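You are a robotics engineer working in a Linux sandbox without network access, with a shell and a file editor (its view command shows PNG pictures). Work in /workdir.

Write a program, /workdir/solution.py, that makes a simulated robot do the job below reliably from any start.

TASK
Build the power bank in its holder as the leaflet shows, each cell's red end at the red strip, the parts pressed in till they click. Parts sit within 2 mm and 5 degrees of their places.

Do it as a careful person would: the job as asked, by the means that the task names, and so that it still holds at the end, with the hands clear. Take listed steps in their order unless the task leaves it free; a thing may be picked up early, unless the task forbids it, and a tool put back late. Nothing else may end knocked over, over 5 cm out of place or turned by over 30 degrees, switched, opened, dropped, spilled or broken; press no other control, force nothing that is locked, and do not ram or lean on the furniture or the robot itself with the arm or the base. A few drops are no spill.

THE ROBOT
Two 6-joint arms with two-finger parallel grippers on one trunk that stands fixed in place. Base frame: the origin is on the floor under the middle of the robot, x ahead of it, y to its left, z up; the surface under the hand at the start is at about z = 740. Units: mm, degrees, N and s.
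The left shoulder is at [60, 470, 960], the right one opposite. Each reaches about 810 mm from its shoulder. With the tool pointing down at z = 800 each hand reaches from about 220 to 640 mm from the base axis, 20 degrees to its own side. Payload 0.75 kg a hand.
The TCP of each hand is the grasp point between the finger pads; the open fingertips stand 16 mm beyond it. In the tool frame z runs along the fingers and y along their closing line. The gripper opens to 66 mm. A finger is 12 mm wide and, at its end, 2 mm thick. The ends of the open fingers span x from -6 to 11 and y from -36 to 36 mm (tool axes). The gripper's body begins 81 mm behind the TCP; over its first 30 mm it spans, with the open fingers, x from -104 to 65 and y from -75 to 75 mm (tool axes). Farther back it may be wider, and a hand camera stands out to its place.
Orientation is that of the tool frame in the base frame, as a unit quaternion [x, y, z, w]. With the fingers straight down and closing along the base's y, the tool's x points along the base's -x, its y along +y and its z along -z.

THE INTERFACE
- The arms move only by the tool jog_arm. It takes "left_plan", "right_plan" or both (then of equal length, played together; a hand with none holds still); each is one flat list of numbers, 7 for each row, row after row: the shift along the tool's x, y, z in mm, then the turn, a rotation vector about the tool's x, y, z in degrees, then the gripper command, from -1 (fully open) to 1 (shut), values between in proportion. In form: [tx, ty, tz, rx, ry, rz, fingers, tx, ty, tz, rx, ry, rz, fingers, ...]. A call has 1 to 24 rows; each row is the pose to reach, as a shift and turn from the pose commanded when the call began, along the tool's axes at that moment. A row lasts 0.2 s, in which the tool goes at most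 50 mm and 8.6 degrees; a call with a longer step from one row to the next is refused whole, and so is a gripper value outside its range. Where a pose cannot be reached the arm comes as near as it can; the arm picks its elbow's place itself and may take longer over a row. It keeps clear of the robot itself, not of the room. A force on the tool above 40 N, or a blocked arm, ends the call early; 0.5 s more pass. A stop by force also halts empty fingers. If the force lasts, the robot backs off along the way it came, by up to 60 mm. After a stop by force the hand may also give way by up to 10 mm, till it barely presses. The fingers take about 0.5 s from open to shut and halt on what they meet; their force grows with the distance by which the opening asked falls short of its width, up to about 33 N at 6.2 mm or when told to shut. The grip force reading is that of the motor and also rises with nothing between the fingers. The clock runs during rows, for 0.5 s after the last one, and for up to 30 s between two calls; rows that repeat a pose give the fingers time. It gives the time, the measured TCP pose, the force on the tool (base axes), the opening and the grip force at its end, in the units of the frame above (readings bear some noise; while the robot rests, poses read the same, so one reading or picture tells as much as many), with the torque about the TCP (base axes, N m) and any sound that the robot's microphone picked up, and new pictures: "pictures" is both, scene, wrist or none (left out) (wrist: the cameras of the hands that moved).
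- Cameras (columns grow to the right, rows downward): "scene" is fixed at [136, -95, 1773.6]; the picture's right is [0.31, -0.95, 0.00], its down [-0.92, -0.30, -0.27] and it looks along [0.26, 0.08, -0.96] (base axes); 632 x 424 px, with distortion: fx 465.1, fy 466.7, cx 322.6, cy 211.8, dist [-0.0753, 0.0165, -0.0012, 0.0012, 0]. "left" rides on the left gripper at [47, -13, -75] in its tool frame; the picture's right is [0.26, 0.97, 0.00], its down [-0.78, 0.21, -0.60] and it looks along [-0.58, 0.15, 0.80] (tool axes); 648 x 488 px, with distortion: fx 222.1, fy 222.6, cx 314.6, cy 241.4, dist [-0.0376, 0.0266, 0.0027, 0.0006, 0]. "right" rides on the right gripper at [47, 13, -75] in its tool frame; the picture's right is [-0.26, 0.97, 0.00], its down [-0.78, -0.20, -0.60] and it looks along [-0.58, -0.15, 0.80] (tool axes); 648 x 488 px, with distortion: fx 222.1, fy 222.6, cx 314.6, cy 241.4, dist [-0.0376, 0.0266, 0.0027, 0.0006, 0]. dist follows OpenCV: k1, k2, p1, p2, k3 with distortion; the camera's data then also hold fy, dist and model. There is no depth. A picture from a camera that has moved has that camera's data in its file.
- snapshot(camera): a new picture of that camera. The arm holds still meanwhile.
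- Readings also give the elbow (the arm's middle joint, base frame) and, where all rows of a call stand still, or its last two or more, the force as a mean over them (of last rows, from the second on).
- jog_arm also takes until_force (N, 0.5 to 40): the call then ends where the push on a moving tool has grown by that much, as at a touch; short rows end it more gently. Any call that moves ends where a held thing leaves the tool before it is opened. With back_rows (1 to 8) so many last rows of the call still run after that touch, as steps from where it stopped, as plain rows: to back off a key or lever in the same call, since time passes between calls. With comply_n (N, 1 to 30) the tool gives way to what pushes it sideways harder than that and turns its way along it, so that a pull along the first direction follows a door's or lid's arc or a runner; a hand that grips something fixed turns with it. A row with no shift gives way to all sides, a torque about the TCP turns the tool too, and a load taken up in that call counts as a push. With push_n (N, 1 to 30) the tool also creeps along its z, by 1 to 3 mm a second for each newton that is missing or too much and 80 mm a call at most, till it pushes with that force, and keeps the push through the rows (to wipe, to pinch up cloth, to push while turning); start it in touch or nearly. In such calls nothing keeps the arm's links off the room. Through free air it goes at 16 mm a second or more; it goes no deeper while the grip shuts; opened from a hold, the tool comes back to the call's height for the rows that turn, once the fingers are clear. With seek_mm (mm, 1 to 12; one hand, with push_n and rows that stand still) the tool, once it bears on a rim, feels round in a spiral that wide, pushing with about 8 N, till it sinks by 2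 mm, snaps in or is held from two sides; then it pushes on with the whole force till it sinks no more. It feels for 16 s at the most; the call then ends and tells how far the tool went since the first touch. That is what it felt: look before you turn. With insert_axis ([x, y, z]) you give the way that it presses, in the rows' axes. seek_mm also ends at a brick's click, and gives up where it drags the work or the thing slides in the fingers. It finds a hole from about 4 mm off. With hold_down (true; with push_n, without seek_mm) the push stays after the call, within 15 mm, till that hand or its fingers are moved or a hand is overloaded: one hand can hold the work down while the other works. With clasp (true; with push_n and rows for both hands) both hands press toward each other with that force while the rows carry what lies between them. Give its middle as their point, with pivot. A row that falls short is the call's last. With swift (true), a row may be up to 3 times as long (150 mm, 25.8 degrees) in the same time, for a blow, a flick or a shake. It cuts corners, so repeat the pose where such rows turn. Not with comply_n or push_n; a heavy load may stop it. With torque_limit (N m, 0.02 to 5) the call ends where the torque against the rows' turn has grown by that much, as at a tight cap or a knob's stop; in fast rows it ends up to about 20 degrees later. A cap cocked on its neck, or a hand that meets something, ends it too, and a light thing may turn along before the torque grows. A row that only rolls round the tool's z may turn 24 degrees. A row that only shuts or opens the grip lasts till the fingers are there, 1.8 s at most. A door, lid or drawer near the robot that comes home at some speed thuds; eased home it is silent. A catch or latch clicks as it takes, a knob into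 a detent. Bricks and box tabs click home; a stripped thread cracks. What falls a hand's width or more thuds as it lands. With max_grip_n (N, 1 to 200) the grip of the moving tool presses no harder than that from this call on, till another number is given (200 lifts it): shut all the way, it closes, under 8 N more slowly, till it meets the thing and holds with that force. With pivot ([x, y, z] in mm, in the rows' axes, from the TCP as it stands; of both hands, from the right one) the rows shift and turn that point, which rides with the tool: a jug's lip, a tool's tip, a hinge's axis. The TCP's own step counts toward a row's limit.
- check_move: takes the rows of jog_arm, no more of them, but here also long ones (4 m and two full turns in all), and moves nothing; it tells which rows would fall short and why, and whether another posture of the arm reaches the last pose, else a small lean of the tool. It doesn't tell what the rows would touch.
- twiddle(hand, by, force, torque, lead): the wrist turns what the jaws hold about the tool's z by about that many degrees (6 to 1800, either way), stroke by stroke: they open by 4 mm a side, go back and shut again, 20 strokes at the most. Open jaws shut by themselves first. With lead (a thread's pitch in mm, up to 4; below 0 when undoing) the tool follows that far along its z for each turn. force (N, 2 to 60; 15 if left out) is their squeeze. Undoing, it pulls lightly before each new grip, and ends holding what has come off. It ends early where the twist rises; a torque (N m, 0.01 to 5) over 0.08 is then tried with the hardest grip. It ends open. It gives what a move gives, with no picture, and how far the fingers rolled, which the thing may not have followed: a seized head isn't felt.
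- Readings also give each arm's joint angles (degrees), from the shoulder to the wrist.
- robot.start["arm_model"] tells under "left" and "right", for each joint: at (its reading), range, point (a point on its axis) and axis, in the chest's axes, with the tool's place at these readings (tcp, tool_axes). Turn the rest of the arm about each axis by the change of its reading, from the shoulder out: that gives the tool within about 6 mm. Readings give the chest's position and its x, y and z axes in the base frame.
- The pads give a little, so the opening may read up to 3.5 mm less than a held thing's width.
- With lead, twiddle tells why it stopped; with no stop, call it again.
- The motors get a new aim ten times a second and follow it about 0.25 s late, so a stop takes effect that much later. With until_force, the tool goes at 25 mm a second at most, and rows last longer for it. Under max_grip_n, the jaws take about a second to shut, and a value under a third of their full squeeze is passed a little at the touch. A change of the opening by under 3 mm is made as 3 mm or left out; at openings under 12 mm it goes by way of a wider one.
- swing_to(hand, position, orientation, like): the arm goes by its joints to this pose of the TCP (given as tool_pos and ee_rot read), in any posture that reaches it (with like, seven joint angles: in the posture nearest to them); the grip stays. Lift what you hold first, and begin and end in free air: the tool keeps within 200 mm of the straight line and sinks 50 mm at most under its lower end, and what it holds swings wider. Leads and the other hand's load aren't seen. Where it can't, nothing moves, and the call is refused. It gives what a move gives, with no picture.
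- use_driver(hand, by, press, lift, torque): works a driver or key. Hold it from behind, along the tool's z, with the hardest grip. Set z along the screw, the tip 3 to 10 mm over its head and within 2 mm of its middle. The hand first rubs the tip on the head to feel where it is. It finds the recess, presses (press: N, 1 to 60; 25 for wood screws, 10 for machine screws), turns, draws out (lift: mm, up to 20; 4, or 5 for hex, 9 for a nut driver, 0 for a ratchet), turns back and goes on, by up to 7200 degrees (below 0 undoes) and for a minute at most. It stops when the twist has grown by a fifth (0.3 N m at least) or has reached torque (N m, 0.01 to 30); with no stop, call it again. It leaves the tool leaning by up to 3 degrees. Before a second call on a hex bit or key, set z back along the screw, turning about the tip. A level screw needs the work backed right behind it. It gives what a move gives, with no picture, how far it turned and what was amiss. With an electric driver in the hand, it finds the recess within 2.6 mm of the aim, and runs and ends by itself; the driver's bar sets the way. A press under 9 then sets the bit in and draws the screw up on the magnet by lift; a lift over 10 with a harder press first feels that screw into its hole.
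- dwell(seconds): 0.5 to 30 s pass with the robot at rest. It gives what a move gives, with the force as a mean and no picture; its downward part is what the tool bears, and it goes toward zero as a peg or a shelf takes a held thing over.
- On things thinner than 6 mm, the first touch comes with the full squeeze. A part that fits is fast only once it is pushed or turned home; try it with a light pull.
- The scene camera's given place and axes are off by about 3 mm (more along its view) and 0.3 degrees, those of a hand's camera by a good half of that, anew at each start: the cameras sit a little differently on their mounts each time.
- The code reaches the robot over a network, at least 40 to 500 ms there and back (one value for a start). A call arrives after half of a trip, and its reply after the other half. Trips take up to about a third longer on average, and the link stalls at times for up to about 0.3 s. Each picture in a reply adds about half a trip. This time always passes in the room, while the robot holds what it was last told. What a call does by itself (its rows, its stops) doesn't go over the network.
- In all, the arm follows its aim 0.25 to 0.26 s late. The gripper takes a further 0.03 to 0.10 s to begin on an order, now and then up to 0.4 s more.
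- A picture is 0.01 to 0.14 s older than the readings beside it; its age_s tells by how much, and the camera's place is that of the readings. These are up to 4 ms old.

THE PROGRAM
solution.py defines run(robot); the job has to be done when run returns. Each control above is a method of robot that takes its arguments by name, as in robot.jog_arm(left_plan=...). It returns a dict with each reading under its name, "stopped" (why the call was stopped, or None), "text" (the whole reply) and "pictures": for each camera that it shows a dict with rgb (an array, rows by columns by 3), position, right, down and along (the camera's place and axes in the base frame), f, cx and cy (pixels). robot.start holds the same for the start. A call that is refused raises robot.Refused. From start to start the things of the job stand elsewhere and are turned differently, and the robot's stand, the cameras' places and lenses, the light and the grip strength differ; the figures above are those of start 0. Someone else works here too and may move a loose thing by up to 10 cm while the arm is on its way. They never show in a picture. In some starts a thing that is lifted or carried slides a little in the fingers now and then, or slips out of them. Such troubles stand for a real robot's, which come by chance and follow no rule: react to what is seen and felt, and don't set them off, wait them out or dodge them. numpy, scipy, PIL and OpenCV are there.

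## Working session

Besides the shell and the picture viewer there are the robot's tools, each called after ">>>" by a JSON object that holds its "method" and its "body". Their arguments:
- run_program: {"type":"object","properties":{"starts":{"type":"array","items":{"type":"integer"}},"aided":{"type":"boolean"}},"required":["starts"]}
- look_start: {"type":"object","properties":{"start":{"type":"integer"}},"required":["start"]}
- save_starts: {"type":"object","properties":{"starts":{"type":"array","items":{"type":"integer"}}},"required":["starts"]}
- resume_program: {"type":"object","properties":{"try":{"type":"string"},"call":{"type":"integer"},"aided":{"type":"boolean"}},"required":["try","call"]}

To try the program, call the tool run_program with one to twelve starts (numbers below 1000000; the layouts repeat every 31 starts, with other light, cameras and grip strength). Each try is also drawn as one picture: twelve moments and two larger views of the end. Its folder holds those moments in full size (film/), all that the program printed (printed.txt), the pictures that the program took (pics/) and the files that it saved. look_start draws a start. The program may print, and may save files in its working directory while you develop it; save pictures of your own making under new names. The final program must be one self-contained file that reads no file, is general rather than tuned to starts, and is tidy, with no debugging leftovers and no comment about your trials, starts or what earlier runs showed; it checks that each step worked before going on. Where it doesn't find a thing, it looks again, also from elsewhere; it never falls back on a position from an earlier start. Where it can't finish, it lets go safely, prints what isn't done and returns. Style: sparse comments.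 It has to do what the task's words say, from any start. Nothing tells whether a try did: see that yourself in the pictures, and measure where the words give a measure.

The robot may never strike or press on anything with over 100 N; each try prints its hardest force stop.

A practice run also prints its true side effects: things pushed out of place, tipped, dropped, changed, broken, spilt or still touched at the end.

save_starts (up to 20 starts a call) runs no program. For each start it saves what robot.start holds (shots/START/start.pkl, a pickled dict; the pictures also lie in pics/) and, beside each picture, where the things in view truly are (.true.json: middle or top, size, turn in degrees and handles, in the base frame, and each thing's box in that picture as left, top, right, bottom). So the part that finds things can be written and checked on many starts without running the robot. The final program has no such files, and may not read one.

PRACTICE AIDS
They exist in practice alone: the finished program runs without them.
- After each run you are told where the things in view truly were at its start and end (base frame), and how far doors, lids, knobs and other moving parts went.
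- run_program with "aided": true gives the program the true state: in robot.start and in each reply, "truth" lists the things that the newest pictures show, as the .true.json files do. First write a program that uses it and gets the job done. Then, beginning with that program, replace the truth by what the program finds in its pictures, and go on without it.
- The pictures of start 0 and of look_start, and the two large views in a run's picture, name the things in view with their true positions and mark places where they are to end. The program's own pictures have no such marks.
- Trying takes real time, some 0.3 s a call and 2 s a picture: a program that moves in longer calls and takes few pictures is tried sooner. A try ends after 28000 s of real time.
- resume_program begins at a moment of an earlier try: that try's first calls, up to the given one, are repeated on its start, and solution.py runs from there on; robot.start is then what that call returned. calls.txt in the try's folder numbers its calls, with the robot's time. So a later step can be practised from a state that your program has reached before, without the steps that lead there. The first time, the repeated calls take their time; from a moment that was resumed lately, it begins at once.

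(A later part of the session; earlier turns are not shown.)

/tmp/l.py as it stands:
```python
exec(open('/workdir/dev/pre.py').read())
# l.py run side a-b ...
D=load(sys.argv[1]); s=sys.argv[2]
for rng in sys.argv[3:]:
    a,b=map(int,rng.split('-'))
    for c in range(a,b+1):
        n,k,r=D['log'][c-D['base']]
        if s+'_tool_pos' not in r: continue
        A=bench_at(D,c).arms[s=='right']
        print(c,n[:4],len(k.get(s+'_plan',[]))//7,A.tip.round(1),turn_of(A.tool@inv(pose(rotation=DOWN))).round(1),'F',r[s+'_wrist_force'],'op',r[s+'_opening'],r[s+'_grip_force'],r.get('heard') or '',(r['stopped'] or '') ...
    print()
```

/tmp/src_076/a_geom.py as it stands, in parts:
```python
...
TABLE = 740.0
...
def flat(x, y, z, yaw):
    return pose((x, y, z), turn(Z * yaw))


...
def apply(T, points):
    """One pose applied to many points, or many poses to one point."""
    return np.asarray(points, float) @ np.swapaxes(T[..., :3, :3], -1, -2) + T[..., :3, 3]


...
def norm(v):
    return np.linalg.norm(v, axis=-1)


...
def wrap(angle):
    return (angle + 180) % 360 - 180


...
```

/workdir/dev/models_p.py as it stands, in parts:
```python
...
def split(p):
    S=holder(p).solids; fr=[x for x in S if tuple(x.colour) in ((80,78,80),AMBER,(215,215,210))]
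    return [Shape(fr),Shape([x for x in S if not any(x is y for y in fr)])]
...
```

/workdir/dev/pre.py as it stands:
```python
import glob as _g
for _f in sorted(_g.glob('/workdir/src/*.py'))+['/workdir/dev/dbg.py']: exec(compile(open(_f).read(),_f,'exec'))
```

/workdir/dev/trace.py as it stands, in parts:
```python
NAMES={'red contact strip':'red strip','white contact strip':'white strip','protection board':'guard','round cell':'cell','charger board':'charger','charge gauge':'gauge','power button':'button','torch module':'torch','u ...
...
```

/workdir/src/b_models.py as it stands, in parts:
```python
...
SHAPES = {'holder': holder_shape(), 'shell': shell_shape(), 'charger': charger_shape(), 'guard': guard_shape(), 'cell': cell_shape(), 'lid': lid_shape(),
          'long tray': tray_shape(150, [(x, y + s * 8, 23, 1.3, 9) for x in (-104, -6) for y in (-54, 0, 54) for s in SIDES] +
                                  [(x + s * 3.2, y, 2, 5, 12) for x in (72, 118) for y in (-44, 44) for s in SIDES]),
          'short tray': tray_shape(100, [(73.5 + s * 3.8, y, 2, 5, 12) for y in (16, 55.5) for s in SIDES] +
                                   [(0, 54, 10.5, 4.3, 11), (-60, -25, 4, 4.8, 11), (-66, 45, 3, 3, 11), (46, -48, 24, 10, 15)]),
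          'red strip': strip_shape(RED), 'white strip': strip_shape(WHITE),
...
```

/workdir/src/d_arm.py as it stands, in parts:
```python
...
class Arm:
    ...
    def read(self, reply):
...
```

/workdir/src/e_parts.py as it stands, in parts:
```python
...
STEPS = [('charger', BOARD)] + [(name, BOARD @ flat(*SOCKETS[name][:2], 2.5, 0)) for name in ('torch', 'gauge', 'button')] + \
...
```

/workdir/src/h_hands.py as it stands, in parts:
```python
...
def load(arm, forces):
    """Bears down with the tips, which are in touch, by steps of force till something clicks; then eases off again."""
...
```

View /tmp/v.png

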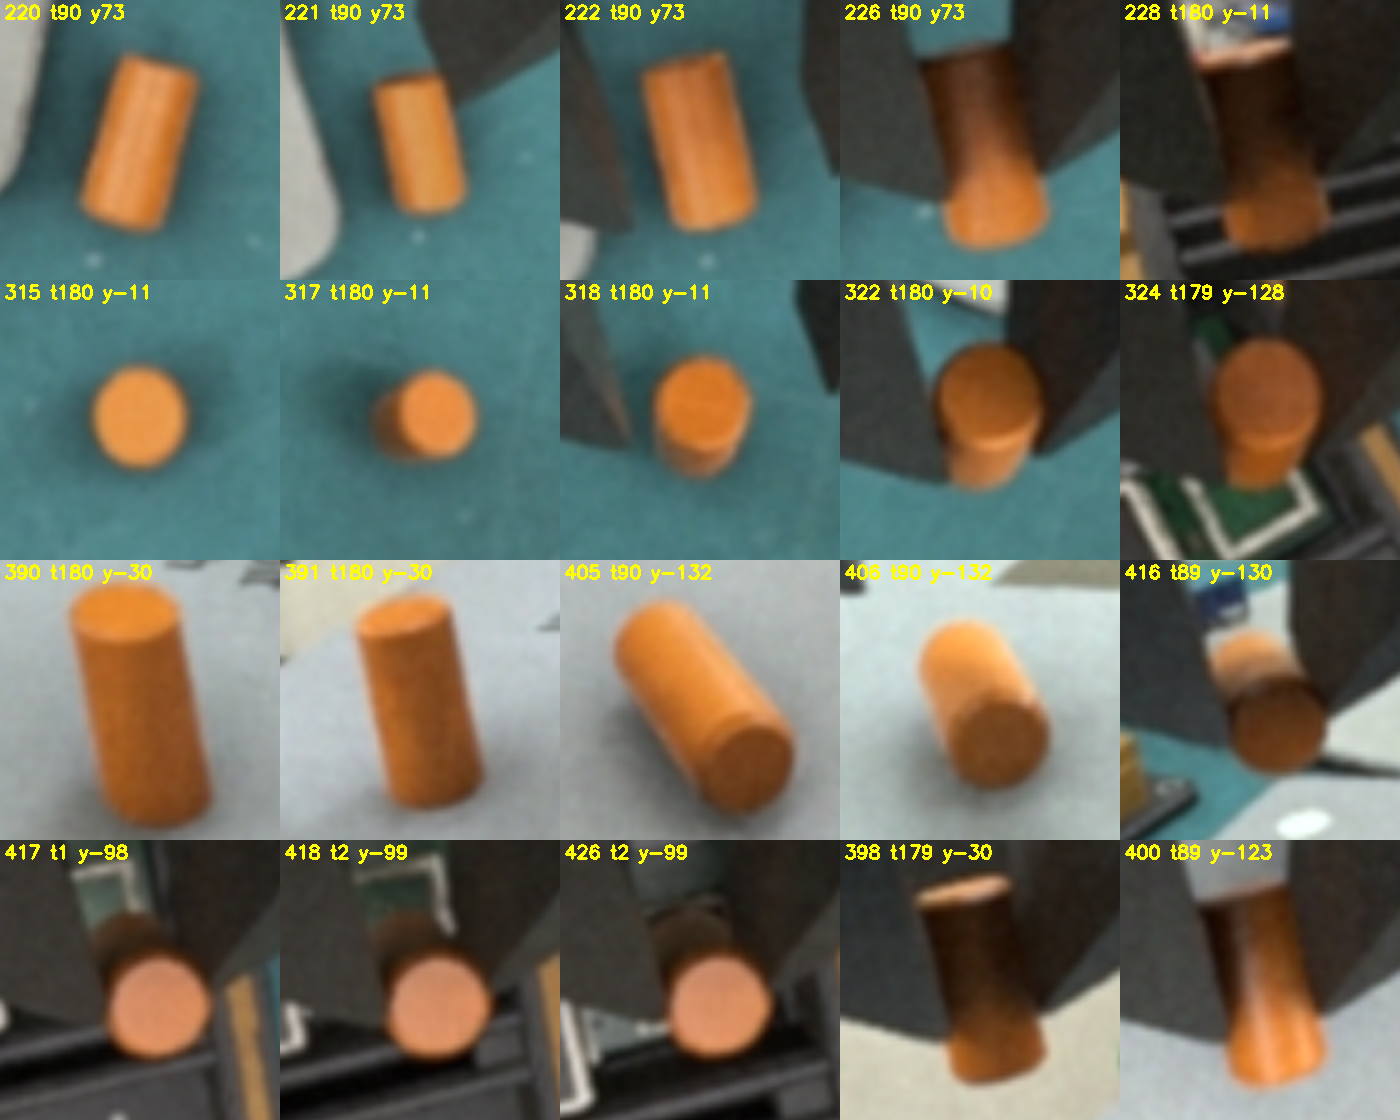

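```bash
cd /workdir && cat > /tmp/chk.py <<'EOF'
exec(open('/workdir/dev/pre.py').read())
for d in sorted(sum([_g.glob('/workdir/runs/'+a) for a in sys.argv[1:]],[])):
    run=d.split('/')[-1]
    if not os.path.exists(d+'/states.pkl'): continue
    D=pickle.load(open(d+'/log.pkl','rb')); last={}
    for i,(n,k,r) in enumerate(D['log']):
        T=r.get('truth') if r.get('pictures') else None
        if not T: continue
        s=[t for t in T if t['name']=='lower shell']
        if not s: continue
        S=flat(*s[0]['centre'][:2],TABLE,s[0]['yaw']+90)
        for j,(name,place) in enumerate(STEPS):
            c=apply(S@place,SHAPES[name].middle)
            for t in T:
                if NAMES.get(t['name'])==name and norm(c-t['centre'])<9: last[j]=(i,np.array(t['centre'])-c,t['tilt'],t['yaw']-s[0]['yaw'])
    out=[]
    for j,(name,_) in enumerate(STEPS):
        if j not in last: out.append(name[:2]+' ?'); continue
        i,o,t,y=last[j]
        y=0 if name=='button' else wrap(y) if name in('cell','lid','charger') else (y+45)%90-45
        out.append('%s %.1f/%d/%d'%(name[:2],norm(o),t,y))
    print(run[4:],' '.join(out))
EOF
python /tmp/chk.py '078*' '076*' '075*'
```

```text
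start26 ch 0.8/0/1 to ? ga ? bu ? gu ? re ? wh ? ce ? ce ? ce ? ce ? ce ? ce ? li ?
start27 ch 0.5/0/0 to 1.2/0/0 ga 1.0/0/0 bu 2.1/0/0 gu 1.1/0/0 re 0.6/0/0 wh 0.6/0/0 ce 1.1/117/-179 ce 1.1/5/0 ce 0.4/74/2 ce 0.4/144/-180 ce 0.4/27/0 ce 0.4/65/0 li 2.1/0/-1
start28 ch 0.5/0/0 to 1.2/0/-1 ga 1.0/0/0 bu 1.6/0/0 gu 1.1/0/0 re 0.6/0/0 wh 1.1/0/0 ce 1.1/5/-1 ce 1.1/47/0 ce 0.4/16/0 ce 0.4/27/-1 ce 0.4/173/-180 ce 0.4/28/1 li 2.1/0/0
start29 ch 0.5/0/0 to 1.2/0/0 ga 1.0/0/-1 bu 1.6/0/0 gu 0.5/0/0 re 1.4/0/0 wh 1.2/0/0 ce 1.1/84/-3 ce 1.1/6/0 ce 0.4/4/0 ce 1.1/26/0 ce 0.4/23/1 ce 1.3/5/1 li 1.8/0/0
start30 ch 1.4/0/0 to 1.9/0/0 ga 1.4/0/0 bu 2.1/0/0 gu 1.1/0/0 re 0.6/0/0 wh 1.2/0/0 ce 1.2/34/-1 ce 1.2/30/0 ce 0.7/96/-177 ce 0.7/7/0 ce 0.7/28/0 ce 0.4/16/1 li 2.1/0/0
start7 ch 0.5/0/-1 to 1.2/0/0 ga 1.4/0/0 bu 1.6/0/0 gu 0.5/0/0 re 0.6/0/0 wh 1.2/0/0 ce 1.1/129/-180 ce 0.4/28/1 ce 0.4/35/-1 ce 0.4/21/0 ce 0.4/38/0 ce 0.4/29/1 li 1.6/0/0
start57 ch 1.4/0/0 to 1.9/0/0 ga 1.4/0/0 bu 1.6/0/0 gu 0.5/0/0 re 0.6/0/0 wh 0.9/0/0 ce 1.2/49/1 ce 1.2/19/1 ce 0.7/39/0 ce 0.7/9/0 ce 0.4/6/1 ce 0.4/29/0 li 1.6/0/1
start62 ch 4.8/0/0 to 4.0/0/0 ga 4.1/0/1 bu 3.6/0/0 gu 5.5/0/0 re 5.5/0/0 wh ? ce ? ce ? ce ? ce ? ce ? ce ? li ?
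start64 ch ? to ? ga ? bu ? gu ? re ? wh ? ce ? ce ? ce ? ce ? ce ? ce ? li ?
start65 ch 0.5/0/0 to 1.9/0/-1 ga 1.4/0/0 bu 1.6/0/0 gu 0.5/0/0 re 1.4/0/0 wh 0.6/0/0 ce 1.1/107/179 ce 1.1/34/0 ce 0.4/51/0 ce 0.4/14/0 ce 0.4/36/0 ce 0.4/56/1 li 1.8/0/0
start68 ch 0.5/0/0 to 1.9/0/1 ga 1.4/0/-1 bu 2.1/0/0 gu 1.1/0/0 re 0.6/0/0 wh 0.6/0/0 ce 1.1/6/-1 ce 0.4/84/2 ce 0.4/8/-1 ce 0.4/41/0 ce 1.1/15/-1 ce 0.4/172/-179 li 1.8/0/-1
start81 ch 1.4/0/0 to 1.9/0/0 ga ? bu ? gu ? re ? wh ? ce ? ce ? ce ? ce ? ce ? ce ? li ?
start111 ch 1.4/0/0 to 1.9/0/-1 ga 1.4/0/0 bu 1.6/0/0 gu 0.5/0/0 re 0.6/0/0 wh 0.9/0/0 ce 1.2/5/0 ce 0.7/6/0 ce 0.7/94/176 ce 0.4/17/0 ce 0.4/86/3 ce 0.4/119/179 li 1.6/0/1
start112 ch 0.5/0/0 to 1.2/0/1 ga 1.0/0/0 bu 2.1/0/0 gu 1.1/0/0 re 1.2/0/0 wh 0.6/0/0 ce 1.1/172/-180 ce 1.1/4/-1 ce 0.4/5/-1 ce 0.4/168/-180 ce 0.4/110/-180 ce 0.4/42/1 li 2.1/0/0
start115 ch 0.5/0/0 to 1.2/0/0 ga 1.0/0/0 bu 1.6/0/0 gu 1.1/0/0 re 1.8/0/0 wh 1.1/0/0 ce 1.1/17/-1 ce 1.1/141/-180 ce 0.4/28/0 ce 0.4/61/0 ce 0.4/28/0 ce 1.3/51/1 li 2.1/0/0
start116 ch 0.5/0/0 to 1.2/0/0 ga 1.0/0/0 bu 1.6/0/0 gu 0.5/0/0 re 0.6/0/0 wh 0.6/0/0 ce 1.1/5/0 ce 1.1/4/0 ce 0.4/6/0 ce 0.4/28/0 ce 0.4/105/-179 ce 0.4/140/-179 li 1.6/0/0
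start93 ch 1.4/0/0 to 1.9/0/-2 ga 1.4/0/-1 bu 2.1/0/0 gu 0.5/0/0 re 0.6/0/0 wh 0.9/0/0 ce 1.2/8/-1 ce 1.2/8/0 ce 0.7/7/0 ce 0.7/17/0 ce 0.7/132/-180 ce 0.4/29/1 li 1.8/0/0
start95 ch 0.5/0/0 to 1.2/0/0 ga 1.4/0/0 bu 1.6/0/0 gu 0.5/0/0 re 0.6/0/0 wh 0.6/0/0 ce 1.1/42/-1 ce 0.4/28/0 ce 0.4/31/1 ce 0.4/18/0 ce 0.4/3/1 ce 0.4/17/0 li 1.6/0/0
```

```bash
cd /workdir && ./mk r1 "loud=0,fails=14" && df -h /workdir | tail -1
```

```text
/dev/vda        252G  8.4G   73G  11% /
```

>>> {"method": "run_program", "body": {"starts": [125,127,128,129,149,150], "aided": true}}

```text
start 125: the program ran to its end; ended at 1197 s after 531 calls; force stops 3, the hardest at 43 N; side effects: none; picture: runs/079_start125/film.png
truly, at the start (base frame, mm): red contact strip middle [629.0, 192.0, 754.0], turned -88.0 degrees; white contact strip middle [584.0, 190.0, 754.0], turned -89.0 degrees; protection board middle [549.0, -252.0, 754.0], turned -93.0 degrees; round cell middle [322.0, 288.0, 749.0], turned 17.0 degrees; round cell middle [406.0, 186.0, 755.0], turned 92.0 degrees; round cell middle [326.0, 115.0, 749.0], turned -14.0 degrees; round cell middle [570.0, 248.0, 755.0], turned 165.0 degrees; round cell middle [504.0, 189.0, 755.0], turned -88.0 degrees; round cell middle [530.0, 132.0, 757.0], turned 66.0 degrees; charger board middle [518.0, -333.0, 759.0], turned -97.0 degrees; charge gauge middle [393.0, -233.0, 751.0], turned -158.0 degrees; power button middle [671.0, -176.0, 744.0], turned -121.0 degrees; torch module middle [338.0, -197.0, 745.0], turned 87.0 degrees; upper shell middle [415.0, -78.0, 767.0], turned -81.0 degrees; gold phone middle [415.0, 822.0, 758.0], turned 2.0 degrees; orange pad middle [415.0, 918.0, 757.0],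 turned 2.0 degrees
truly, at the end (base frame, mm): red contact strip middle [629.0, 192.0, 754.0], turned -88.0 degrees; white contact strip middle [584.0, 190.0, 754.0], turned -89.0 degrees; protection board middle [550.0, -253.0, 754.0], turned -93.0 degrees; round cell middle [322.0, 288.0, 749.0], turned 17.0 degrees; round cell middle [406.0, 186.0, 755.0], turned 92.0 degrees; round cell middle [326.0, 115.0, 749.0], turned -14.0 degrees; round cell middle [570.0, 248.0, 755.0], turned 165.0 degrees; round cell middle [504.0, 189.0, 755.0], turned -88.0 degrees; round cell middle [530.0, 132.0, 757.0], turned 66.0 degrees; charger board middle [452.0, -98.0, 770.0], turned 80.0 degrees; charge gauge middle [474.0, -135.0, 764.0], turned -64.0 degrees; torch module middle [433.0, -90.0, 786.0], turned -100.0 degrees; upper shell middle [399.0, -65.0, 767.0], turned -102.0 degrees; thumb nut middle [450.0, 445.0, 758.0], turned -90.0 degrees; thumb nut middle [450.0, 395.0, 758.0], turned -90.0 degrees; rubber cushion middle [498.0, 445.0, 755.0], turned -90.0 degrees
45 SETBACK in check_grip the charger is not in the fingers as it should be
222  pressed home button False
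222 SETBACK in seat the button does not click
239 SETBACK in seat the shell is not seen
243 SETBACK in seat the shell is not seen
249 SETBACK in seat the shell is not seen
255 SETBACK in seat the shell is not seen
259 SETBACK in seat the shell is not seen
265 SETBACK in seat the shell is not seen
269 SETBACK in seat the shell is not seen
275 SETBACK in rest the lid is not where it was
309 SETBACK in seat the shell is not seen
386 SETBACK in seat the button does not go in
393 SET DOWN
494 SETBACK in seat the button does not go in
502 SET DOWN
518 SETBACK in find_hold the button is not seen in the fingers
523 SETBACK in find_hold the button is not seen in the fingers
Stopped, since too many setbacks.
530 SET DOWN
Not put in: button, guard, red strip, white strip, cell, cell, cell, cell, cell, cell, lid.
steps ch84 to132 ga184 | clicks 2 calls 531 cpu 89

start 127: the program ran to its end; ended at 1554 s after 657 calls; force stops 0; side effects: none; picture: runs/079_start127/film.png
truly, at the start (base frame, mm): red contact strip middle [628.0, 200.0, 754.0], turned -90.0 degrees; white contact strip middle [582.0, 200.0, 754.0], turned -90.0 degrees; protection board middle [628.0, -230.0, 754.0], turned -85.0 degrees; round cell middle [408.0, 280.0, 755.0], turned 79.0 degrees; round cell middle [321.0, 249.0, 749.0], turned 86.0 degrees; round cell middle [320.0, 136.0, 749.0], turned 176.0 degrees; round cell middle [503.0, 254.0, 755.0], turned -90.0 degrees; round cell middle [444.0, 185.0, 755.0], turned -65.0 degrees; round cell middle [502.0, 89.0, 749.0], turned -67.0 degrees; charger board middle [609.0, -315.0, 759.0], turned -88.0 degrees; charge gauge middle [644.0, -74.0, 745.0], turned -68.0 degrees; power button middle [645.0, -171.0,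 744.0], turned 98.0 degrees; torch module middle [421.0, -223.0, 745.0], turned -37.0 degrees; upper shell middle [375.0, -78.0, 767.0], turned -98.0 degrees; parts board middle [375.0, -78.0, 756.0], turned -96.0 degrees; lower shell middle [535.0, -35.0, 762.0], turned -90.0 degrees
truly, at the end (base frame, mm): upper shell middle [535.0, -35.0, 773.0], turned -90.0 degrees; rubber cushion middle [498.0, 445.0, 755.0], turned -90.0 degrees; thumb nut middle [450.0, 345.0, 758.0], turned -90.0 degrees; rubber cushion middle [498.0, 395.0, 755.0], turned -90.0 degrees; stop peg middle [542.0, 495.0, 760.0], turned -90.0 degrees; stop peg middle [542.0, 445.0, 760.0], turned -90.0 degrees; stop peg middle [542.0, 395.0, 760.0], turned -90.0 degrees; rubber cushion middle [498.0, 345.0, 755.0], turned -90.0 degrees; parts board middle [540.0, 420.0, 748.0], turned -90.0 degrees; stop peg middle [542.0, 345.0, 760.0], turned -90.0 degrees; cross bar middle [585.0, 420.0, 759.0], turned 0.0 degrees; clamp base middle [525.0, 645.0, 770.0], turned -90.0 degrees; parts board middle [559.0, -272.0, 747.0], turned -85.0 degrees; parts board middle [512.0, 200.0, 746.0], turned -90.0 degrees; gold phone middle [415.0, 822.0, 758.0], turned 2.0 degrees
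174 SETBACK in check_grip the button is not in the fingers as it should be
344 SETBACK in find_hold the white strip is not seen in the fingers
The power bank is built.
steps ch76 to116 ga160 bu222 gu256 re312 wh376 ce424 ce475 ce522 ce551 ce581 ce614 li653 | clicks 11 calls 657 cpu 111

start 128: the program ran to its end; ended at 1804 s after 763 calls; force stops 4, the hardest at 48 N; side effects: none; picture: runs/079_start128/film.png
truly, at the start (base frame, mm): red contact strip middle [578.0, 300.0, 754.0], turned -90.0 degrees; white contact strip middle [532.0, 300.0, 754.0], turned -90.0 degrees; protection board middle [516.0, -134.0, 754.0], turned -88.0 degrees; round cell middle [331.0, 357.0, 757.0], turned -126.0 degrees; round cell middle [270.0, 395.0, 749.0], turned 2.0 degrees; round cell middle [296.0, 255.0, 753.0], turned -65.0 degrees; round cell middle [489.0, 370.0, 756.0], turned -39.0 degrees; round cell middle [453.0, 300.0, 755.0], turned -90.0 degrees; round cell middle [435.0, 204.0, 754.0], turned 168.0 degrees; charger board middle [493.0, -219.0, 759.0], turned -91.0 degrees; charge gauge middle [390.0, 98.0, 745.0], turned 4.0 degrees; power button middle [583.0, -81.0, 744.0], turned -124.0 degrees; torch module middle [370.0, -163.0, 751.0], turned 30.0 degrees; upper shell middle [312.0, 98.0, 767.0], turned -92.0 degrees; parts board middle [446.0, -173.0, 747.0], turned -88.0 degrees; lower shell middle [485.0, 65.0, 762.0], turned -90.0 degrees
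truly, at the end (base frame, mm): upper shell middle [485.0, 65.0, 773.0], turned -90.0 degrees; thumb nut middle [400.0, 495.0, 758.0], turned -90.0 degrees; thumb nut middle [400.0, 445.0, 758.0], turned -90.0 degrees; thumb nut middle [400.0, 545.0, 758.0], turned -90.0 degrees; rubber cushion middle [448.0, 495.0, 755.0], turned -90.0 degrees; rubber cushion middle [448.0, 445.0, 755.0], turned -90.0 degrees; stop peg middle [492.0, 495.0, 760.0], turned -90.0 degrees; stop peg middle [492.0, 445.0, 760.0], turned -90.0 degrees; rubber cushion middle [448.0, 545.0, 755.0], turned -90.0 degrees; stop peg middle [492.0, 545.0, 760.0], turned -90.0 degrees; thumb nut middle [400.0, 595.0, 758.0], turned -90.0 degrees; parts board middle [490.0, 520.0, 748.0], turned -90.0 degrees; rubber cushion middle [448.0, 595.0, 755.0], turned -90.0 degrees; cross bar middle [535.0, 520.0, 759.0], turned 0.0 degrees; stop peg middle [492.0, 595.0, 760.0], turned -90.0 degrees; cross bar middle [579.0, 520.0, 759.0], turned 0.0 degrees
244 SETBACK in seat the button does not go in
326 SETBACK in seat the button does not go in
The power bank is built.
steps ch82 to112 ga163 bu367 gu456 re496 wh533 ce563 ce595 ce627 ce664 ce700 ce728 li759 | clicks 11 calls 763 cpu 101

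start 129: the program ran to its end; ended at 1751 s after 757 calls; force stops 1, the hardest at 40 N; side effects: none; picture: runs/079_start129/film.png
truly, at the start (base frame, mm): red contact strip middle [573.0, 317.0, 754.0], turned -89.0 degrees; white contact strip middle [527.0, 316.0, 754.0], turned -89.0 degrees; protection board middle [504.0, -122.0, 754.0], turned -86.0 degrees; round cell middle [315.0, 386.0, 755.0], turned 179.0 degrees; round cell middle [350.0, 314.0, 755.0], turned 91.0 degrees; round cell middle [409.0, 204.0, 752.0], turned -9.0 degrees; round cell middle [447.0, 369.0, 755.0], turned -89.0 degrees; round cell middle [448.0, 315.0, 755.0], turned -89.0 degrees; round cell middle [449.0, 261.0, 755.0], turned 91.0 degrees; charger board middle [483.0, -207.0, 759.0], turned -89.0 degrees; charge gauge middle [357.0, -254.0, 751.0], turned -84.0 degrees; power button middle [379.0, 144.0, 744.0], turned -172.0 degrees; torch module middle [570.0, -54.0, 745.0], turned 115.0 degrees; upper shell middle [299.0, 108.0, 767.0], turned -95.0 degrees; parts board middle [434.0, -163.0, 747.0], turned -86.0 degrees; thumb nut middle [400.0, 445.0, 758.0], turned -90.0 degrees
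truly, at the end (base frame, mm): upper shell middle [485.0, 65.0, 773.0], turned -90.0 degrees; thumb nut middle [400.0, 445.0, 758.0], turned -90.0 degrees; thumb nut middle [400.0, 495.0, 758.0], turned -90.0 degrees; thumb nut middle [400.0, 545.0, 758.0], turned -90.0 degrees; rubber cushion middle [448.0, 445.0, 755.0], turned -90.0 degrees; rubber cushion middle [448.0, 495.0, 755.0], turned -90.0 degrees; stop peg middle [492.0, 445.0, 760.0], turned -90.0 degrees; stop peg middle [492.0, 495.0, 760.0], turned -90.0 degrees; rubber cushion middle [448.0, 545.0, 755.0], turned -90.0 degrees; stop peg middle [492.0, 545.0, 760.0], turned -90.0 degrees; thumb nut middle [400.0, 595.0, 758.0], turned -90.0 degrees; parts board middle [490.0, 520.0, 748.0], turned -90.0 degrees; rubber cushion middle [448.0, 595.0, 755.0], turned -90.0 degrees; cross bar middle [535.0, 520.0, 759.0], turned 0.0 degrees; stop peg middle [492.0, 595.0, 760.0], turned -90.0 degrees; parts board middle [452.0, 316.0, 746.0], turned -89.0 degrees
113 SET DOWN
196 SETBACK in seat the torch does not go in
204 SET DOWN
234 WEDGED 3 12.0
345 SETBACK in seat the button does not go in
684 SETBACK in pick stopped in row 8 (left hand): the held thing left the tool; the commanded pose is now the measured one
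The power bank is built.
steps ch86 to237 ga282 bu384 gu425 re467 wh507 ce543 ce577 ce609 ce646 ce674 ce722 li753 | clicks 11 calls 757 cpu 114

start 149: the program ran to its end; ended at 1693 s after 743 calls; force stops 0; side effects: none; picture: runs/079_start149/film.png
truly, at the start (base frame, mm): red contact strip middle [628.0, 350.0, 754.0], turned -90.0 degrees; white contact strip middle [582.0, 350.0, 754.0], turned -90.0 degrees; protection board middle [585.0, -98.0, 754.0], turned -92.0 degrees; round cell middle [326.0, 438.0, 749.0], turned -23.0 degrees; round cell middle [364.0, 358.0, 755.0], turned -120.0 degrees; round cell middle [330.0, 268.0, 752.0], turned 108.0 degrees; round cell middle [513.0, 446.0, 753.0], turned -124.0 degrees; round cell middle [503.0, 350.0, 755.0], turned -90.0 degrees; round cell middle [373.0, 187.0, 749.0], turned -135.0 degrees; charger board middle [555.0, -180.0, 759.0], turned -96.0 degrees; charge gauge middle [629.0, 98.0, 745.0], turned 36.0 degrees; power button middle [552.0, -71.0, 750.0], turned 177.0 degrees; torch module middle [437.0, -9.0, 745.0], turned 179.0 degrees; upper shell middle [357.0, 80.0, 767.0], turned -80.0 degrees; lower shell middle [535.0, 115.0, 762.0], turned -90.0 degrees; parts board middle [512.0, -131.0, 747.0], turned -92.0 degrees
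truly, at the end (base frame, mm): upper shell middle [535.0, 115.0, 773.0], turned -90.0 degrees; thumb nut middle [450.0, 495.0, 758.0], turned -90.0 degrees; thumb nut middle [450.0, 545.0, 758.0], turned -90.0 degrees; rubber cushion middle [498.0, 495.0, 755.0], turned -90.0 degrees; thumb nut middle [450.0, 595.0, 758.0], turned -90.0 degrees; rubber cushion middle [498.0, 545.0, 755.0], turned -90.0 degrees; stop peg middle [542.0, 495.0, 760.0], turned -90.0 degrees; stop peg middle [542.0, 545.0, 760.0], turned -90.0 degrees; rubber cushion middle [498.0, 595.0, 755.0], turned -90.0 degrees; stop peg middle [542.0, 595.0, 760.0], turned -90.0 degrees; parts board middle [508.0, 350.0, 746.0], turned -90.0 degrees; parts board middle [540.0, 570.0, 748.0], turned -90.0 degrees; rubber cushion middle [498.0, 645.0, 755.0], turned -90.0 degrees; cross bar middle [585.0, 570.0, 759.0], turned 0.0 degrees; stop peg middle [542.0, 645.0, 760.0], turned -90.0 degrees; cross bar middle [629.0, 570.0, 759.0], turned 0.0 degrees
272 SETBACK in seat the button does not go in
343 SETBACK in check_grip the guard is not in the fingers as it should be
The power bank is built.
steps ch121 to168 ga208 bu316 gu389 re450 wh488 ce538 ce567 ce600 ce633 ce664 ce695 li739 | clicks 11 calls 743 cpu 107

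start 150: the program ran to its end; ended at 1564 s after 579 calls; force stops 0; side effects: none; picture: runs/079_start150/film.png
truly, at the start (base frame, mm): red contact strip middle [597.0, 251.0, 754.0], turned -90.0 degrees; white contact strip middle [551.0, 251.0, 754.0], turned -90.0 degrees; protection board middle [556.0, -163.0, 754.0], turned -86.0 degrees; round cell middle [313.0, 306.0, 753.0], turned 88.0 degrees; round cell middle [316.0, 247.0, 753.0], turned 81.0 degrees; round cell middle [433.0, 136.0, 749.0], turned 142.0 degrees; round cell middle [472.0, 306.0, 755.0], turned -90.0 degrees; round cell middle [472.0, 252.0, 755.0], turned -90.0 degrees; round cell middle [482.0, 196.0, 757.0], turned 106.0 degrees; charger board middle [534.0, -248.0, 759.0], turned -90.0 degrees; charge gauge middle [347.0, -217.0, 745.0], turned -97.0 degrees; power button middle [584.0, 100.0, 744.0], turned -166.0 degrees; torch module middle [297.0, -301.0, 745.0], turned 131.0 degrees; upper shell middle [351.0, 6.0, 767.0], turned -75.0 degrees; lower shell middle [485.0, 15.0, 762.0], turned -90.0 degrees; parts board middle [486.0, -203.0, 747.0], turned -86.0 degrees
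truly, at the end (base frame, mm): upper shell middle [485.0, 15.0, 773.0], turned -90.0 degrees; thumb nut middle [400.0, 445.0, 758.0], turned -90.0 degrees; thumb nut middle [400.0, 495.0, 758.0], turned -90.0 degrees; thumb nut middle [400.0, 395.0, 758.0], turned -90.0 degrees; thumb nut middle [400.0, 545.0, 758.0], turned -90.0 degrees; rubber cushion middle [448.0, 445.0, 755.0], turned -90.0 degrees; rubber cushion middle [448.0, 495.0, 755.0], turned -90.0 degrees; stop peg middle [492.0, 445.0, 760.0], turned -90.0 degrees; stop peg middle [492.0, 495.0, 760.0], turned -90.0 degrees; rubber cushion middle [448.0, 395.0, 755.0], turned -90.0 degrees; rubber cushion middle [448.0, 545.0, 755.0], turned -90.0 degrees; stop peg middle [492.0, 395.0, 760.0], turned -90.0 degrees; stop peg middle [492.0, 545.0, 760.0], turned -90.0 degrees; parts board middle [490.0, 470.0, 748.0], turned -90.0 degrees; cross bar middle [535.0, 470.0, 759.0], turned 0.0 degrees; cross bar middle [579.0, 470.0, 759.0], turned 0.0 degrees
94 SETBACK in pick the torch is not where it was
188 SETBACK in check_grip the button is not in the fingers as it should be
The power bank is built.
steps ch70 to126 ga175 bu233 gu277 re317 wh347 ce378 ce411 ce439 ce469 ce502 ce528 li575 | clicks 11 calls 579 cpu 110
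```

```bash
cd /workdir && awk '$1>=184 && $1<=245' runs/079_start125/trace.txt | cut -c1-190 | grep -v "STOCK\|look\|picked"; python /tmp/l.py 079_start125 right 196-240
```

```text
184 DONE gauge
185 EXAMINE button True [ 674.7 -168.1  744.5] z[0.51 0.86 0.  ] h150 true [ 671 -176  744] t90 y-121 740-749
185 PLAN button pick:r/42@0 rest:r/48@0 pick:r/12@0 seat:r/12@0
187  refit [ 2.1  1.5 -1.4] [ 0. -0. -0.] sc 1.26 sh 0.85 [ 676.8 -166.6  743.1] z[-0.51 -0.86 -0.  ] h-30 true [ 671 -176  744] t90 y-121 740-749
188  refit [-0.7 -0.1  0.8] [ 0. -0. -0.] sc 1.32 sh 0.92 [ 676.2 -166.7  744. ] z[-0.51 -0.86 -0.  ] h-30 true [ 671 -176  744] t90 y-121 740-749
195  hold d [-0.2 -0.2 -0.1] [-0.  0.  0.] sh 0.54 op 7.4 true [ 672 -175  781] t90 y-26 776-785
195 PLAN button seat:r/48@-0
197  hold d [ 0.1 -0.1  0.1] [ 0. -0. -0.] sh 0.75 op 7.4 true [512 -98 798] t1 y-90 789-806
197  bearing True [-0.5  1.7  0.1] sh 0.87 rel [ 1.3  2.3 25.8] [ 0.5 -0.5  0. ] sh 0.81 true [512 -98 798] t1 y-90 789-806
198  bearing True [-0.   0.2  0.1] sh 0.92 rel [0.9 0.3 9.2] [ 0.1 -0.3  0. ] sh 0.82 true [ 511 -100  781] t0 y-91 773-790
202  bearing True [ 0.3 -0.1  0.3] sh 0.92 rel [ 0.  -0.1  5.2] [ 0.   0.1 -0. ] sh 0.87 true [ 510 -100  777] t0 y-91 769-786
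205  load False 1 [-0.2  0.6 -1.8] [-8.5, -4.0, 7.1] 
206  bearing True [0.4 0.8 0.2] sh 0.90 rel [ 0.   1.5 -2.4] [0.  0.2 0. ] sh 0.92 true [510 -99 769] t0 y-91 761-778
206  touch [0.4 0.5 0. ] ends [ 0.4  0.5 -0. ] [0.4 0.5 0. ] true [510 -99 769] t0 y-91 761-778
208  load True 1 [ 0.2 -0.  -0.8] [1.8, -0.1, 11.7] 
212  bearing True [-0.2 -1.  -0.5] sh 0.93 
220  load False 5 [  4.9  -7.1 -10.6] [-2.2, -3.6, 31.5] 
222  pressed home button False
222 SETBACK in seat the button does not click
226 EXAMINE button True [513.4 -92.3 766.5] z[-0.  0.  1.] h-180 true [509 -99 772] t4 y-88 764-781
226 PLAN button pick:r/24@0 seat:r/24@0
229  refit [-0.8  1.7  0.4] [0. 0. 0.] sc 1.21 sh 0.82 [512.6 -90.7 766.9] z[ 0. -0.  1.] h105 true [509 -99 772] t4 y-88 764-781
230  refit [-0.1 -0.8  0.7] [-0.  0.  0.] sc 1.27 sh 0.90 [512.5 -91.5 767.6] z[0. 0. 1.] h105 true [509 -99 772] t4 y-88 764-781
236  hold d [ 0.  -0.3  0. ] [-0.  0.  0.] sh 0.86 op 7.8 true [ 508 -100  803] t4 y-87 794-811
236 PLAN button seat:r/24@-0
239  hold d [-0.2 -0.2 -0.1] [ 0.  0. -0.] sh 0.79 op 7.8 true [511 -99 796] t3 y-42 788-805
239  bearing False [0. 0. 0.] sh 0.25 rel [ 0.7 -0.3 22.5] [ 0.2 -0.2  0. ] sh 0.86 true [511 -99 796] t3 y-42 788-805
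239 SETBACK in seat the shell is not seen
242 PLAN button seat:r/24@-1
243  hold d [ 0.1 -0.1  0. ] [ 0.  0. -0.] sh 0.86 op 7.8 true [510 -98 796] t4 y-12 788-805
243  bearing False [0. 0. 0.] sh 0.14 rel [-0.6  0.5 22.4] [ 0. -0.  0.] sh 0.88 true [510 -98 796] t4 y-12 788-805
243 SETBACK in seat the shell is not seen
196 jog_ 24 [549.5 -95.  829. ] [ 45.8  22.  -59.8] F [10.8, 4.5, -4.1] op 7.4 33.0  
197 jog_ 8 [514.9 -89.5 796.6] [ 37.9  37.7 -83. ] F [1.2, 0.2, 3.5] op 7.4 33.2  
198 jog_ 7 [514.6 -91.5 780.1] [ 37.6  37.5 -83.6] F [-2.0, -0.4, 4.2] op 7.4 32.8  
199 jog_ 5 [514.2 -91.5 775.9] [ 37.5  37.5 -83.6] F [-2.7, -2.6, 3.9] op 7.4 33.1  
200 jog_ 3 [513.6 -92.  774.3] [ 37.2  37.8 -83.9] F [-4.9, -2.3, 2.7] op 7.4 32.8  
201 jog_ 3 [513.5 -91.8 775.7] [ 37.3  37.7 -83.8] F [9.7, 5.5, -6.0] op 7.4 32.9  
203 jog_ 7 [513.6 -91.8 770. ] [ 37.3  37.5 -83.8] F [-5.7, -1.9, 4.2] op 7.4 33.0  
204 jog_ 3 [513.1 -91.2 768.1] [ 37.5  37.8 -83.7] F [-8.5, -4.0, 7.1] op 7.4 33.8  
205 jog_ 2 [513.4 -91.2 768.2] [ 37.3  37.8 -83.9] F [-3.8, -1.8, 1.7] op 7.4 32.6  
207 jog_ 3 [514.3 -90.5 767.5] [ 37.5  37.6 -83.8] F [1.8, -0.1, 11.7] op 7.4 32.9 snap 
208 jog_ 2 [514.  -90.4 767.5] [ 37.4  37.8 -83.8] F [-7.6, -2.7, 3.7] op 7.4 32.6  
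209 jog_ 3 [514.1 -90.5 768.3] [ 37.4  37.7 -83.5] F [-4.4, -2.3, 2.4] op 13.5 0.0 pop 
210 jog_ 8 [512.9 -90.7 786.8] [ 37.2  37.7 -83.2] F [6.4, 4.3, -6.4] op 13.5 0.0  
211 swin 0 [513.  -90.6 787.2] [ 37.2  37.7 -83.2] F [2.9, 1.3, -1.5] op 13.5 0.1  
212 jog_ 4 [512.5 -93.  788.7] [ 37.   37.4 -83. ] F [9.5, 5.4, -7.0] op 0.0 22.1  
213 jog_ 5 [513.6 -92.2 785.8] [ 37.3  37.7 -83.3] F [-6.0, -4.3, 3.7] op 0.0 22.9  
214 jog_ 7 [513.7 -92.3 779.2] [ 37.2  37.6 -83.4] F [-5.3, -3.4, 4.4] op 0.0 22.7  
215 jog_ 3 [514.7 -92.5 777.9] [ 37.5  37.4 -83.2] F [-7.2, -4.4, 14.1] op 0.0 22.8  
216 jog_ 3 [515.  -92.9 777.6] [ 37.4  37.4 -83.4] F [-1.2, -1.9, 20.0] op 0.0 22.2  
217 jog_ 3 [517.4 -98.9 766.5] [ 36.8  36.8 -84.7] F [-4.8, -3.6, 19.2] op 0.0 22.8  
218 jog_ 3 [517.7 -99.  766.4] [ 36.9  36.7 -84.6] F [2.4, -1.5, 25.0] op 0.0 23.0  
219 jog_ 3 [519.2 -99.5 765.8] [ 37.   36.1 -84.7] F [-2.2, -3.6, 31.5] op 0.0 22.4  
220 jog_ 2 [518.6 -99.4 768.6] [ 36.8  37.3 -84.6] F [-0.2, -1.7, -4.8] op 0.0 22.9  
221 jog_ 8 [518.2 -98.8 789. ] [ 36.9  37.3 -84.3] F [10.4, 4.2, -6.3] op 0.0 22.6  
222 jog_ 8 [517.6 -98.5 816.8] [ 36.7  37.5 -84.2] F [2.8, 0.4, -6.1] op 0.0 23.3  
223 swin 0 [517.6 -98.5 816.8] [ 36.7  37.5 -84.2] F [3.9, 0.4, -5.2] op 0.0 22.6  
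224 swin 0 [ 517.7 -100.   817.2] [ 36.5  37.4 -84.7] F [-1.3, -1.2, -0.9] op 0.0 23.1  
225 jog_ 19 [ 402.9 -459.1  981.3] [ 11.9  -8.  -79.7] F [8.4, 0.8, 0.9] op 0.0 22.3  
226 jog_ 19 [ 502.8 -108.5  779.1] [ 18.1   9.4 -94. ] F [-6.4, -5.2, 2.9] op 0.0 22.7  
227 jog_ 24 [ 503.8 -117.1  815.7] [  7.2 -18.4  33. ] F [10.5, 7.7, -3.6] op 33.1 0.0  
228 jog_ 24 [ 504.1 -120.9  818.6] [-30.1 -15.2 160.3] F [4.4, 3.2, 0.5] op 33.1 0.0  
229 jog_ 9 [ 500.8 -121.2  808.9] [  34.1    4.4 -161.6] F [-1.6, -2.6, 2.3] op 33.1 0.0  
230 jog_ 11 [512.5 -91.5 787.4] [  34.3    4.7 -161.5] F [-8.8, -8.5, 1.9] op 18.1 0.0  
231 jog_ 6 [512.6 -91.7 774.2] [  34.4    4.5 -161.1] F [1.3, 1.7, 3.8] op 18.1 0.1  
232 jog_ 5 [512.6 -92.4 769.7] [  34.3    4.3 -161.2] F [0.2, -1.5, 4.5] op 17.9 0.0  
233 jog_ 4 [511.7 -92.5 772. ] [  34.3    4.3 -161.2] F [7.0, 7.7, -5.5] op 18.1 0.1  
234 jog_ 5 [512.3 -92.6 769.1] [  34.1    4.5 -161.4] F [-6.0, -7.1, 3.8] op 17.9 0.0  
235 jog_ 3 [512.4 -92.2 769.1] [  34.1    4.7 -161.4] F [-6.0, -5.3, 3.0] op 7.8 33.1  
236 jog_ 8 [511.1 -92.8 799.1] [  33.6    4.9 -161.3] F [0.4, 0.0, -6.3] op 7.8 33.7  
237 jog_ 24 [511.5 -92.7 818.8] [  2.1 -24.5  61.1] F [10.9, 8.9, -4.5] op 7.8 33.5  
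238 jog_ 24 [513.4 -90.2 810.8] [ 25.2  -2.1 -63.8] F [1.0, 1.0, 3.0] op 7.8 33.3  
239 jog_ 13 [514.4 -92.5 793.5] [  25.1   14.5 -117.5] F [-0.5, -0.6, 2.2] op 7.8 33.3  
240 swin 0 [514.4 -92.5 793.5] [  25.1   14.5 -117.5] F [-1.0, -1.0, 1.8] op 7.8 32.8  
```

```bash
cd /workdir && cat /tmp/tc.py; python - <<'EOF'
exec(open('/workdir/dev/pre.py').read())
D=load('079_start125')
for i,(n,k,r) in enumerate(D['log']):
    if r.get('heard'): print(i,'HEARD',r['heard'])
    if 180<i<260 and r.get('pictures') and 'truth' in r:
        print(i,' | '.join('%s %s t%d y%d'%(t['name'][:9],np.array(t['centre']).astype(int),t['tilt'],t['yaw']) for t in r['truth'] if t['name'] in('charger board','charge gauge','power button','torch module','lower shell')))
EOF
cat /tmp/v.py; rm -f /tmp/v.png; python /tmp/v.py 079_start125 206,212,226,230,236,239 110 2 3
```

```text
exec(open('/workdir/dev/pre.py').read())
# tc.py run a-b [name] : true places of cells per call with pictures
D=load(sys.argv[1]); a,b=map(int,sys.argv[2].split('-')); nm=sys.argv[3] if len(sys.argv)>3 else 'cell'; last=None
for c in range(a,b+1):
    n,k,r=D['log'][c-D['base']]
    if r.get('heard'): print(c,'heard',r['heard'])
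    if r.get('pictures') and 'truth' in r:
        s=' '.join(str(tuple(int(v) for v in t['centre'])).replace(' ','') for t in sorted(r['truth'],key=lambda t:t['centre'][1]) if NAMES.get(t['name'])==nm)
        if s!=last: print(c,s)
        last=s
81 HEARD snap
127 HEARD snap
179 HEARD snap
185 charger b [ 535 -106  762] t0 y-90 | charge ga [535 -99 768] t0 y-90 | power but [ 671 -176  744] t90 y-121 | torch mod [ 561 -110  767] t0 y90 | lower she [535 -35 762] t0 y-90
187 charger b [ 535 -106  762] t0 y-90 | charge ga [535 -99 768] t0 y-90 | power but [ 671 -176  744] t90 y-121 | torch mod [ 561 -110  767] t0 y90 | lower she [535 -35 762] t0 y-90
188 charger b [ 535 -106  762] t0 y-90 | charge ga [535 -99 768] t0 y-90 | power but [ 671 -176  744] t90 y-121 | torch mod [ 561 -110  767] t0 y90 | lower she [535 -35 762] t0 y-90
195 charger b [ 535 -106  762] t0 y-90 | charge ga [535 -99 768] t0 y-90 | power but [ 672 -175  781] t90 y-26 | torch mod [ 561 -110  767] t0 y90 | lower she [535 -35 762] t0 y-90
197 charger b [ 535 -106  762] t0 y-90 | charge ga [535 -99 768] t0 y-90 | power but [512 -98 798] t1 y-90 | torch mod [ 561 -110  767] t0 y90 | lower she [535 -35 762] t0 y-90
198 charger b [ 535 -106  762] t0 y-90 | charge ga [535 -99 768] t0 y-90 | power but [ 511 -100  781] t0 y-91 | torch mod [ 561 -110  767] t0 y90 | lower she [535 -35 762] t0 y-90
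202 charger b [ 535 -106  762] t0 y-90 | charge ga [535 -99 768] t0 y-90 | power but [ 510 -100  777] t0 y-91 | torch mod [ 561 -110  767] t0 y90 | lower she [535 -35 762] t0 y-90
206 charger b [ 535 -107  762] t0 y-90 | charge ga [535 -99 768] t0 y-90 | power but [510 -99 769] t0 y-91 | torch mod [ 561 -111  767] t0 y90 | lower she [535 -36 762] t0 y-90
207 HEARD snap
209 HEARD pop
212 charger b [ 535 -106  762] t0 y-90 | charge ga [535 -99 769] t0 y-91 | torch mod [ 561 -110  767] t0 y90 | lower she [535 -35 762] t0 y-90
226 charger b [ 534 -106  765] t4 y-90 | charge ga [534 -99 772] t4 y-89 | power but [509 -99 772] t4 y-88 | torch mod [ 560 -110  768] t4 y90 | lower she [534 -35 764] t4 y-90
229 charger b [ 534 -106  765] t4 y-90 | charge ga [534 -99 772] t4 y-89 | power but [509 -99 772] t4 y-88 | torch mod [ 560 -110  768] t4 y90 | lower she [534 -35 764] t4 y-90
230 charger b [ 534 -106  765] t4 y-90 | charge ga [534 -99 772] t4 y-89 | power but [509 -99 772] t4 y-88 | torch mod [ 560 -110  768] t4 y90 | lower she [534 -35 764] t4 y-90
236 charger b [ 532 -107  795] t5 y-90 | charge ga [533 -99 802] t5 y-90 | power but [ 508 -100  803] t4 y-87 | torch mod [ 559 -111  797] t5 y90 | lower she [532 -36 792] t5 y-90
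239 charger b [507 -74 789] t3 y24 | charge ga [500 -76 796] t3 y24 | power but [511 -99 796] t3 y-42 | torch mod [500 -48 792] t3 y-156 | lower she [ 442 -103  790] t3 y24
243 charger b [494 -78 789] t3 y54 | charge ga [489 -84 796] t3 y54 | power but [510 -98 796] t4 y-12 | torch mod [475 -60 792] t3 y-126 | lower she [ 452 -136  790] t3 y54
248 HEARD pop
249 charger b [479 -78 764] t13 y77 | charge ga [ 445 -104  765] t103 y-122 | power but [511 -97 801] t7 y-118 | torch mod [454 -68 763] t13 y-103 | lower she [ 463 -148  763] t13 y77
255 charger b [479 -78 764] t13 y77 | charge ga [ 445 -104  765] t103 y-122 | power but [510 -98 795] t7 y-43 | torch mod [454 -68 763] t13 y-103 | lower she [ 463 -148  763] t13 y77
259 charger b [479 -78 764] t13 y77 | charge ga [ 445 -104  765] t103 y-122 | power but [510 -98 799] t7 y-13 | torch mod [454 -68 763] t13 y-103 | lower she [ 463 -148  763] t13 y77
exec(open('/workdir/dev/pre.py').read())
# usage: v.py run call,call,... [half scale cols]   (nearest earlier picture of each call)
D=load(sys.argv[1]); base=D['base']; ims=[]; lab=[]
half=int(sys.argv[3]) if len(sys.argv)>3 else 70; sc=float(sys.argv[4]) if len(sys.argv)>4 else 3
for c in map(int,sys.argv[2].split(',')):
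    while not D['log'][c-base][2].get('pictures'): c-=1
    n,k,r=D['log'][c-base]
    for side,p in r.get('pictures',{}).items():
        v=View(p,MOUNTS.get(side)); ims.append(crop(v,TIP+Z*3,half,sc) if half else cv2.resize(p['rgb'][::-1,::-1],None,fx=sc,fy=sc)); lab.append(c)
mont(ims,min(len(ims),int(sys.argv[5]) if len(sys.argv)>5 else 3),'/tmp/v.png',labels=lab)
```

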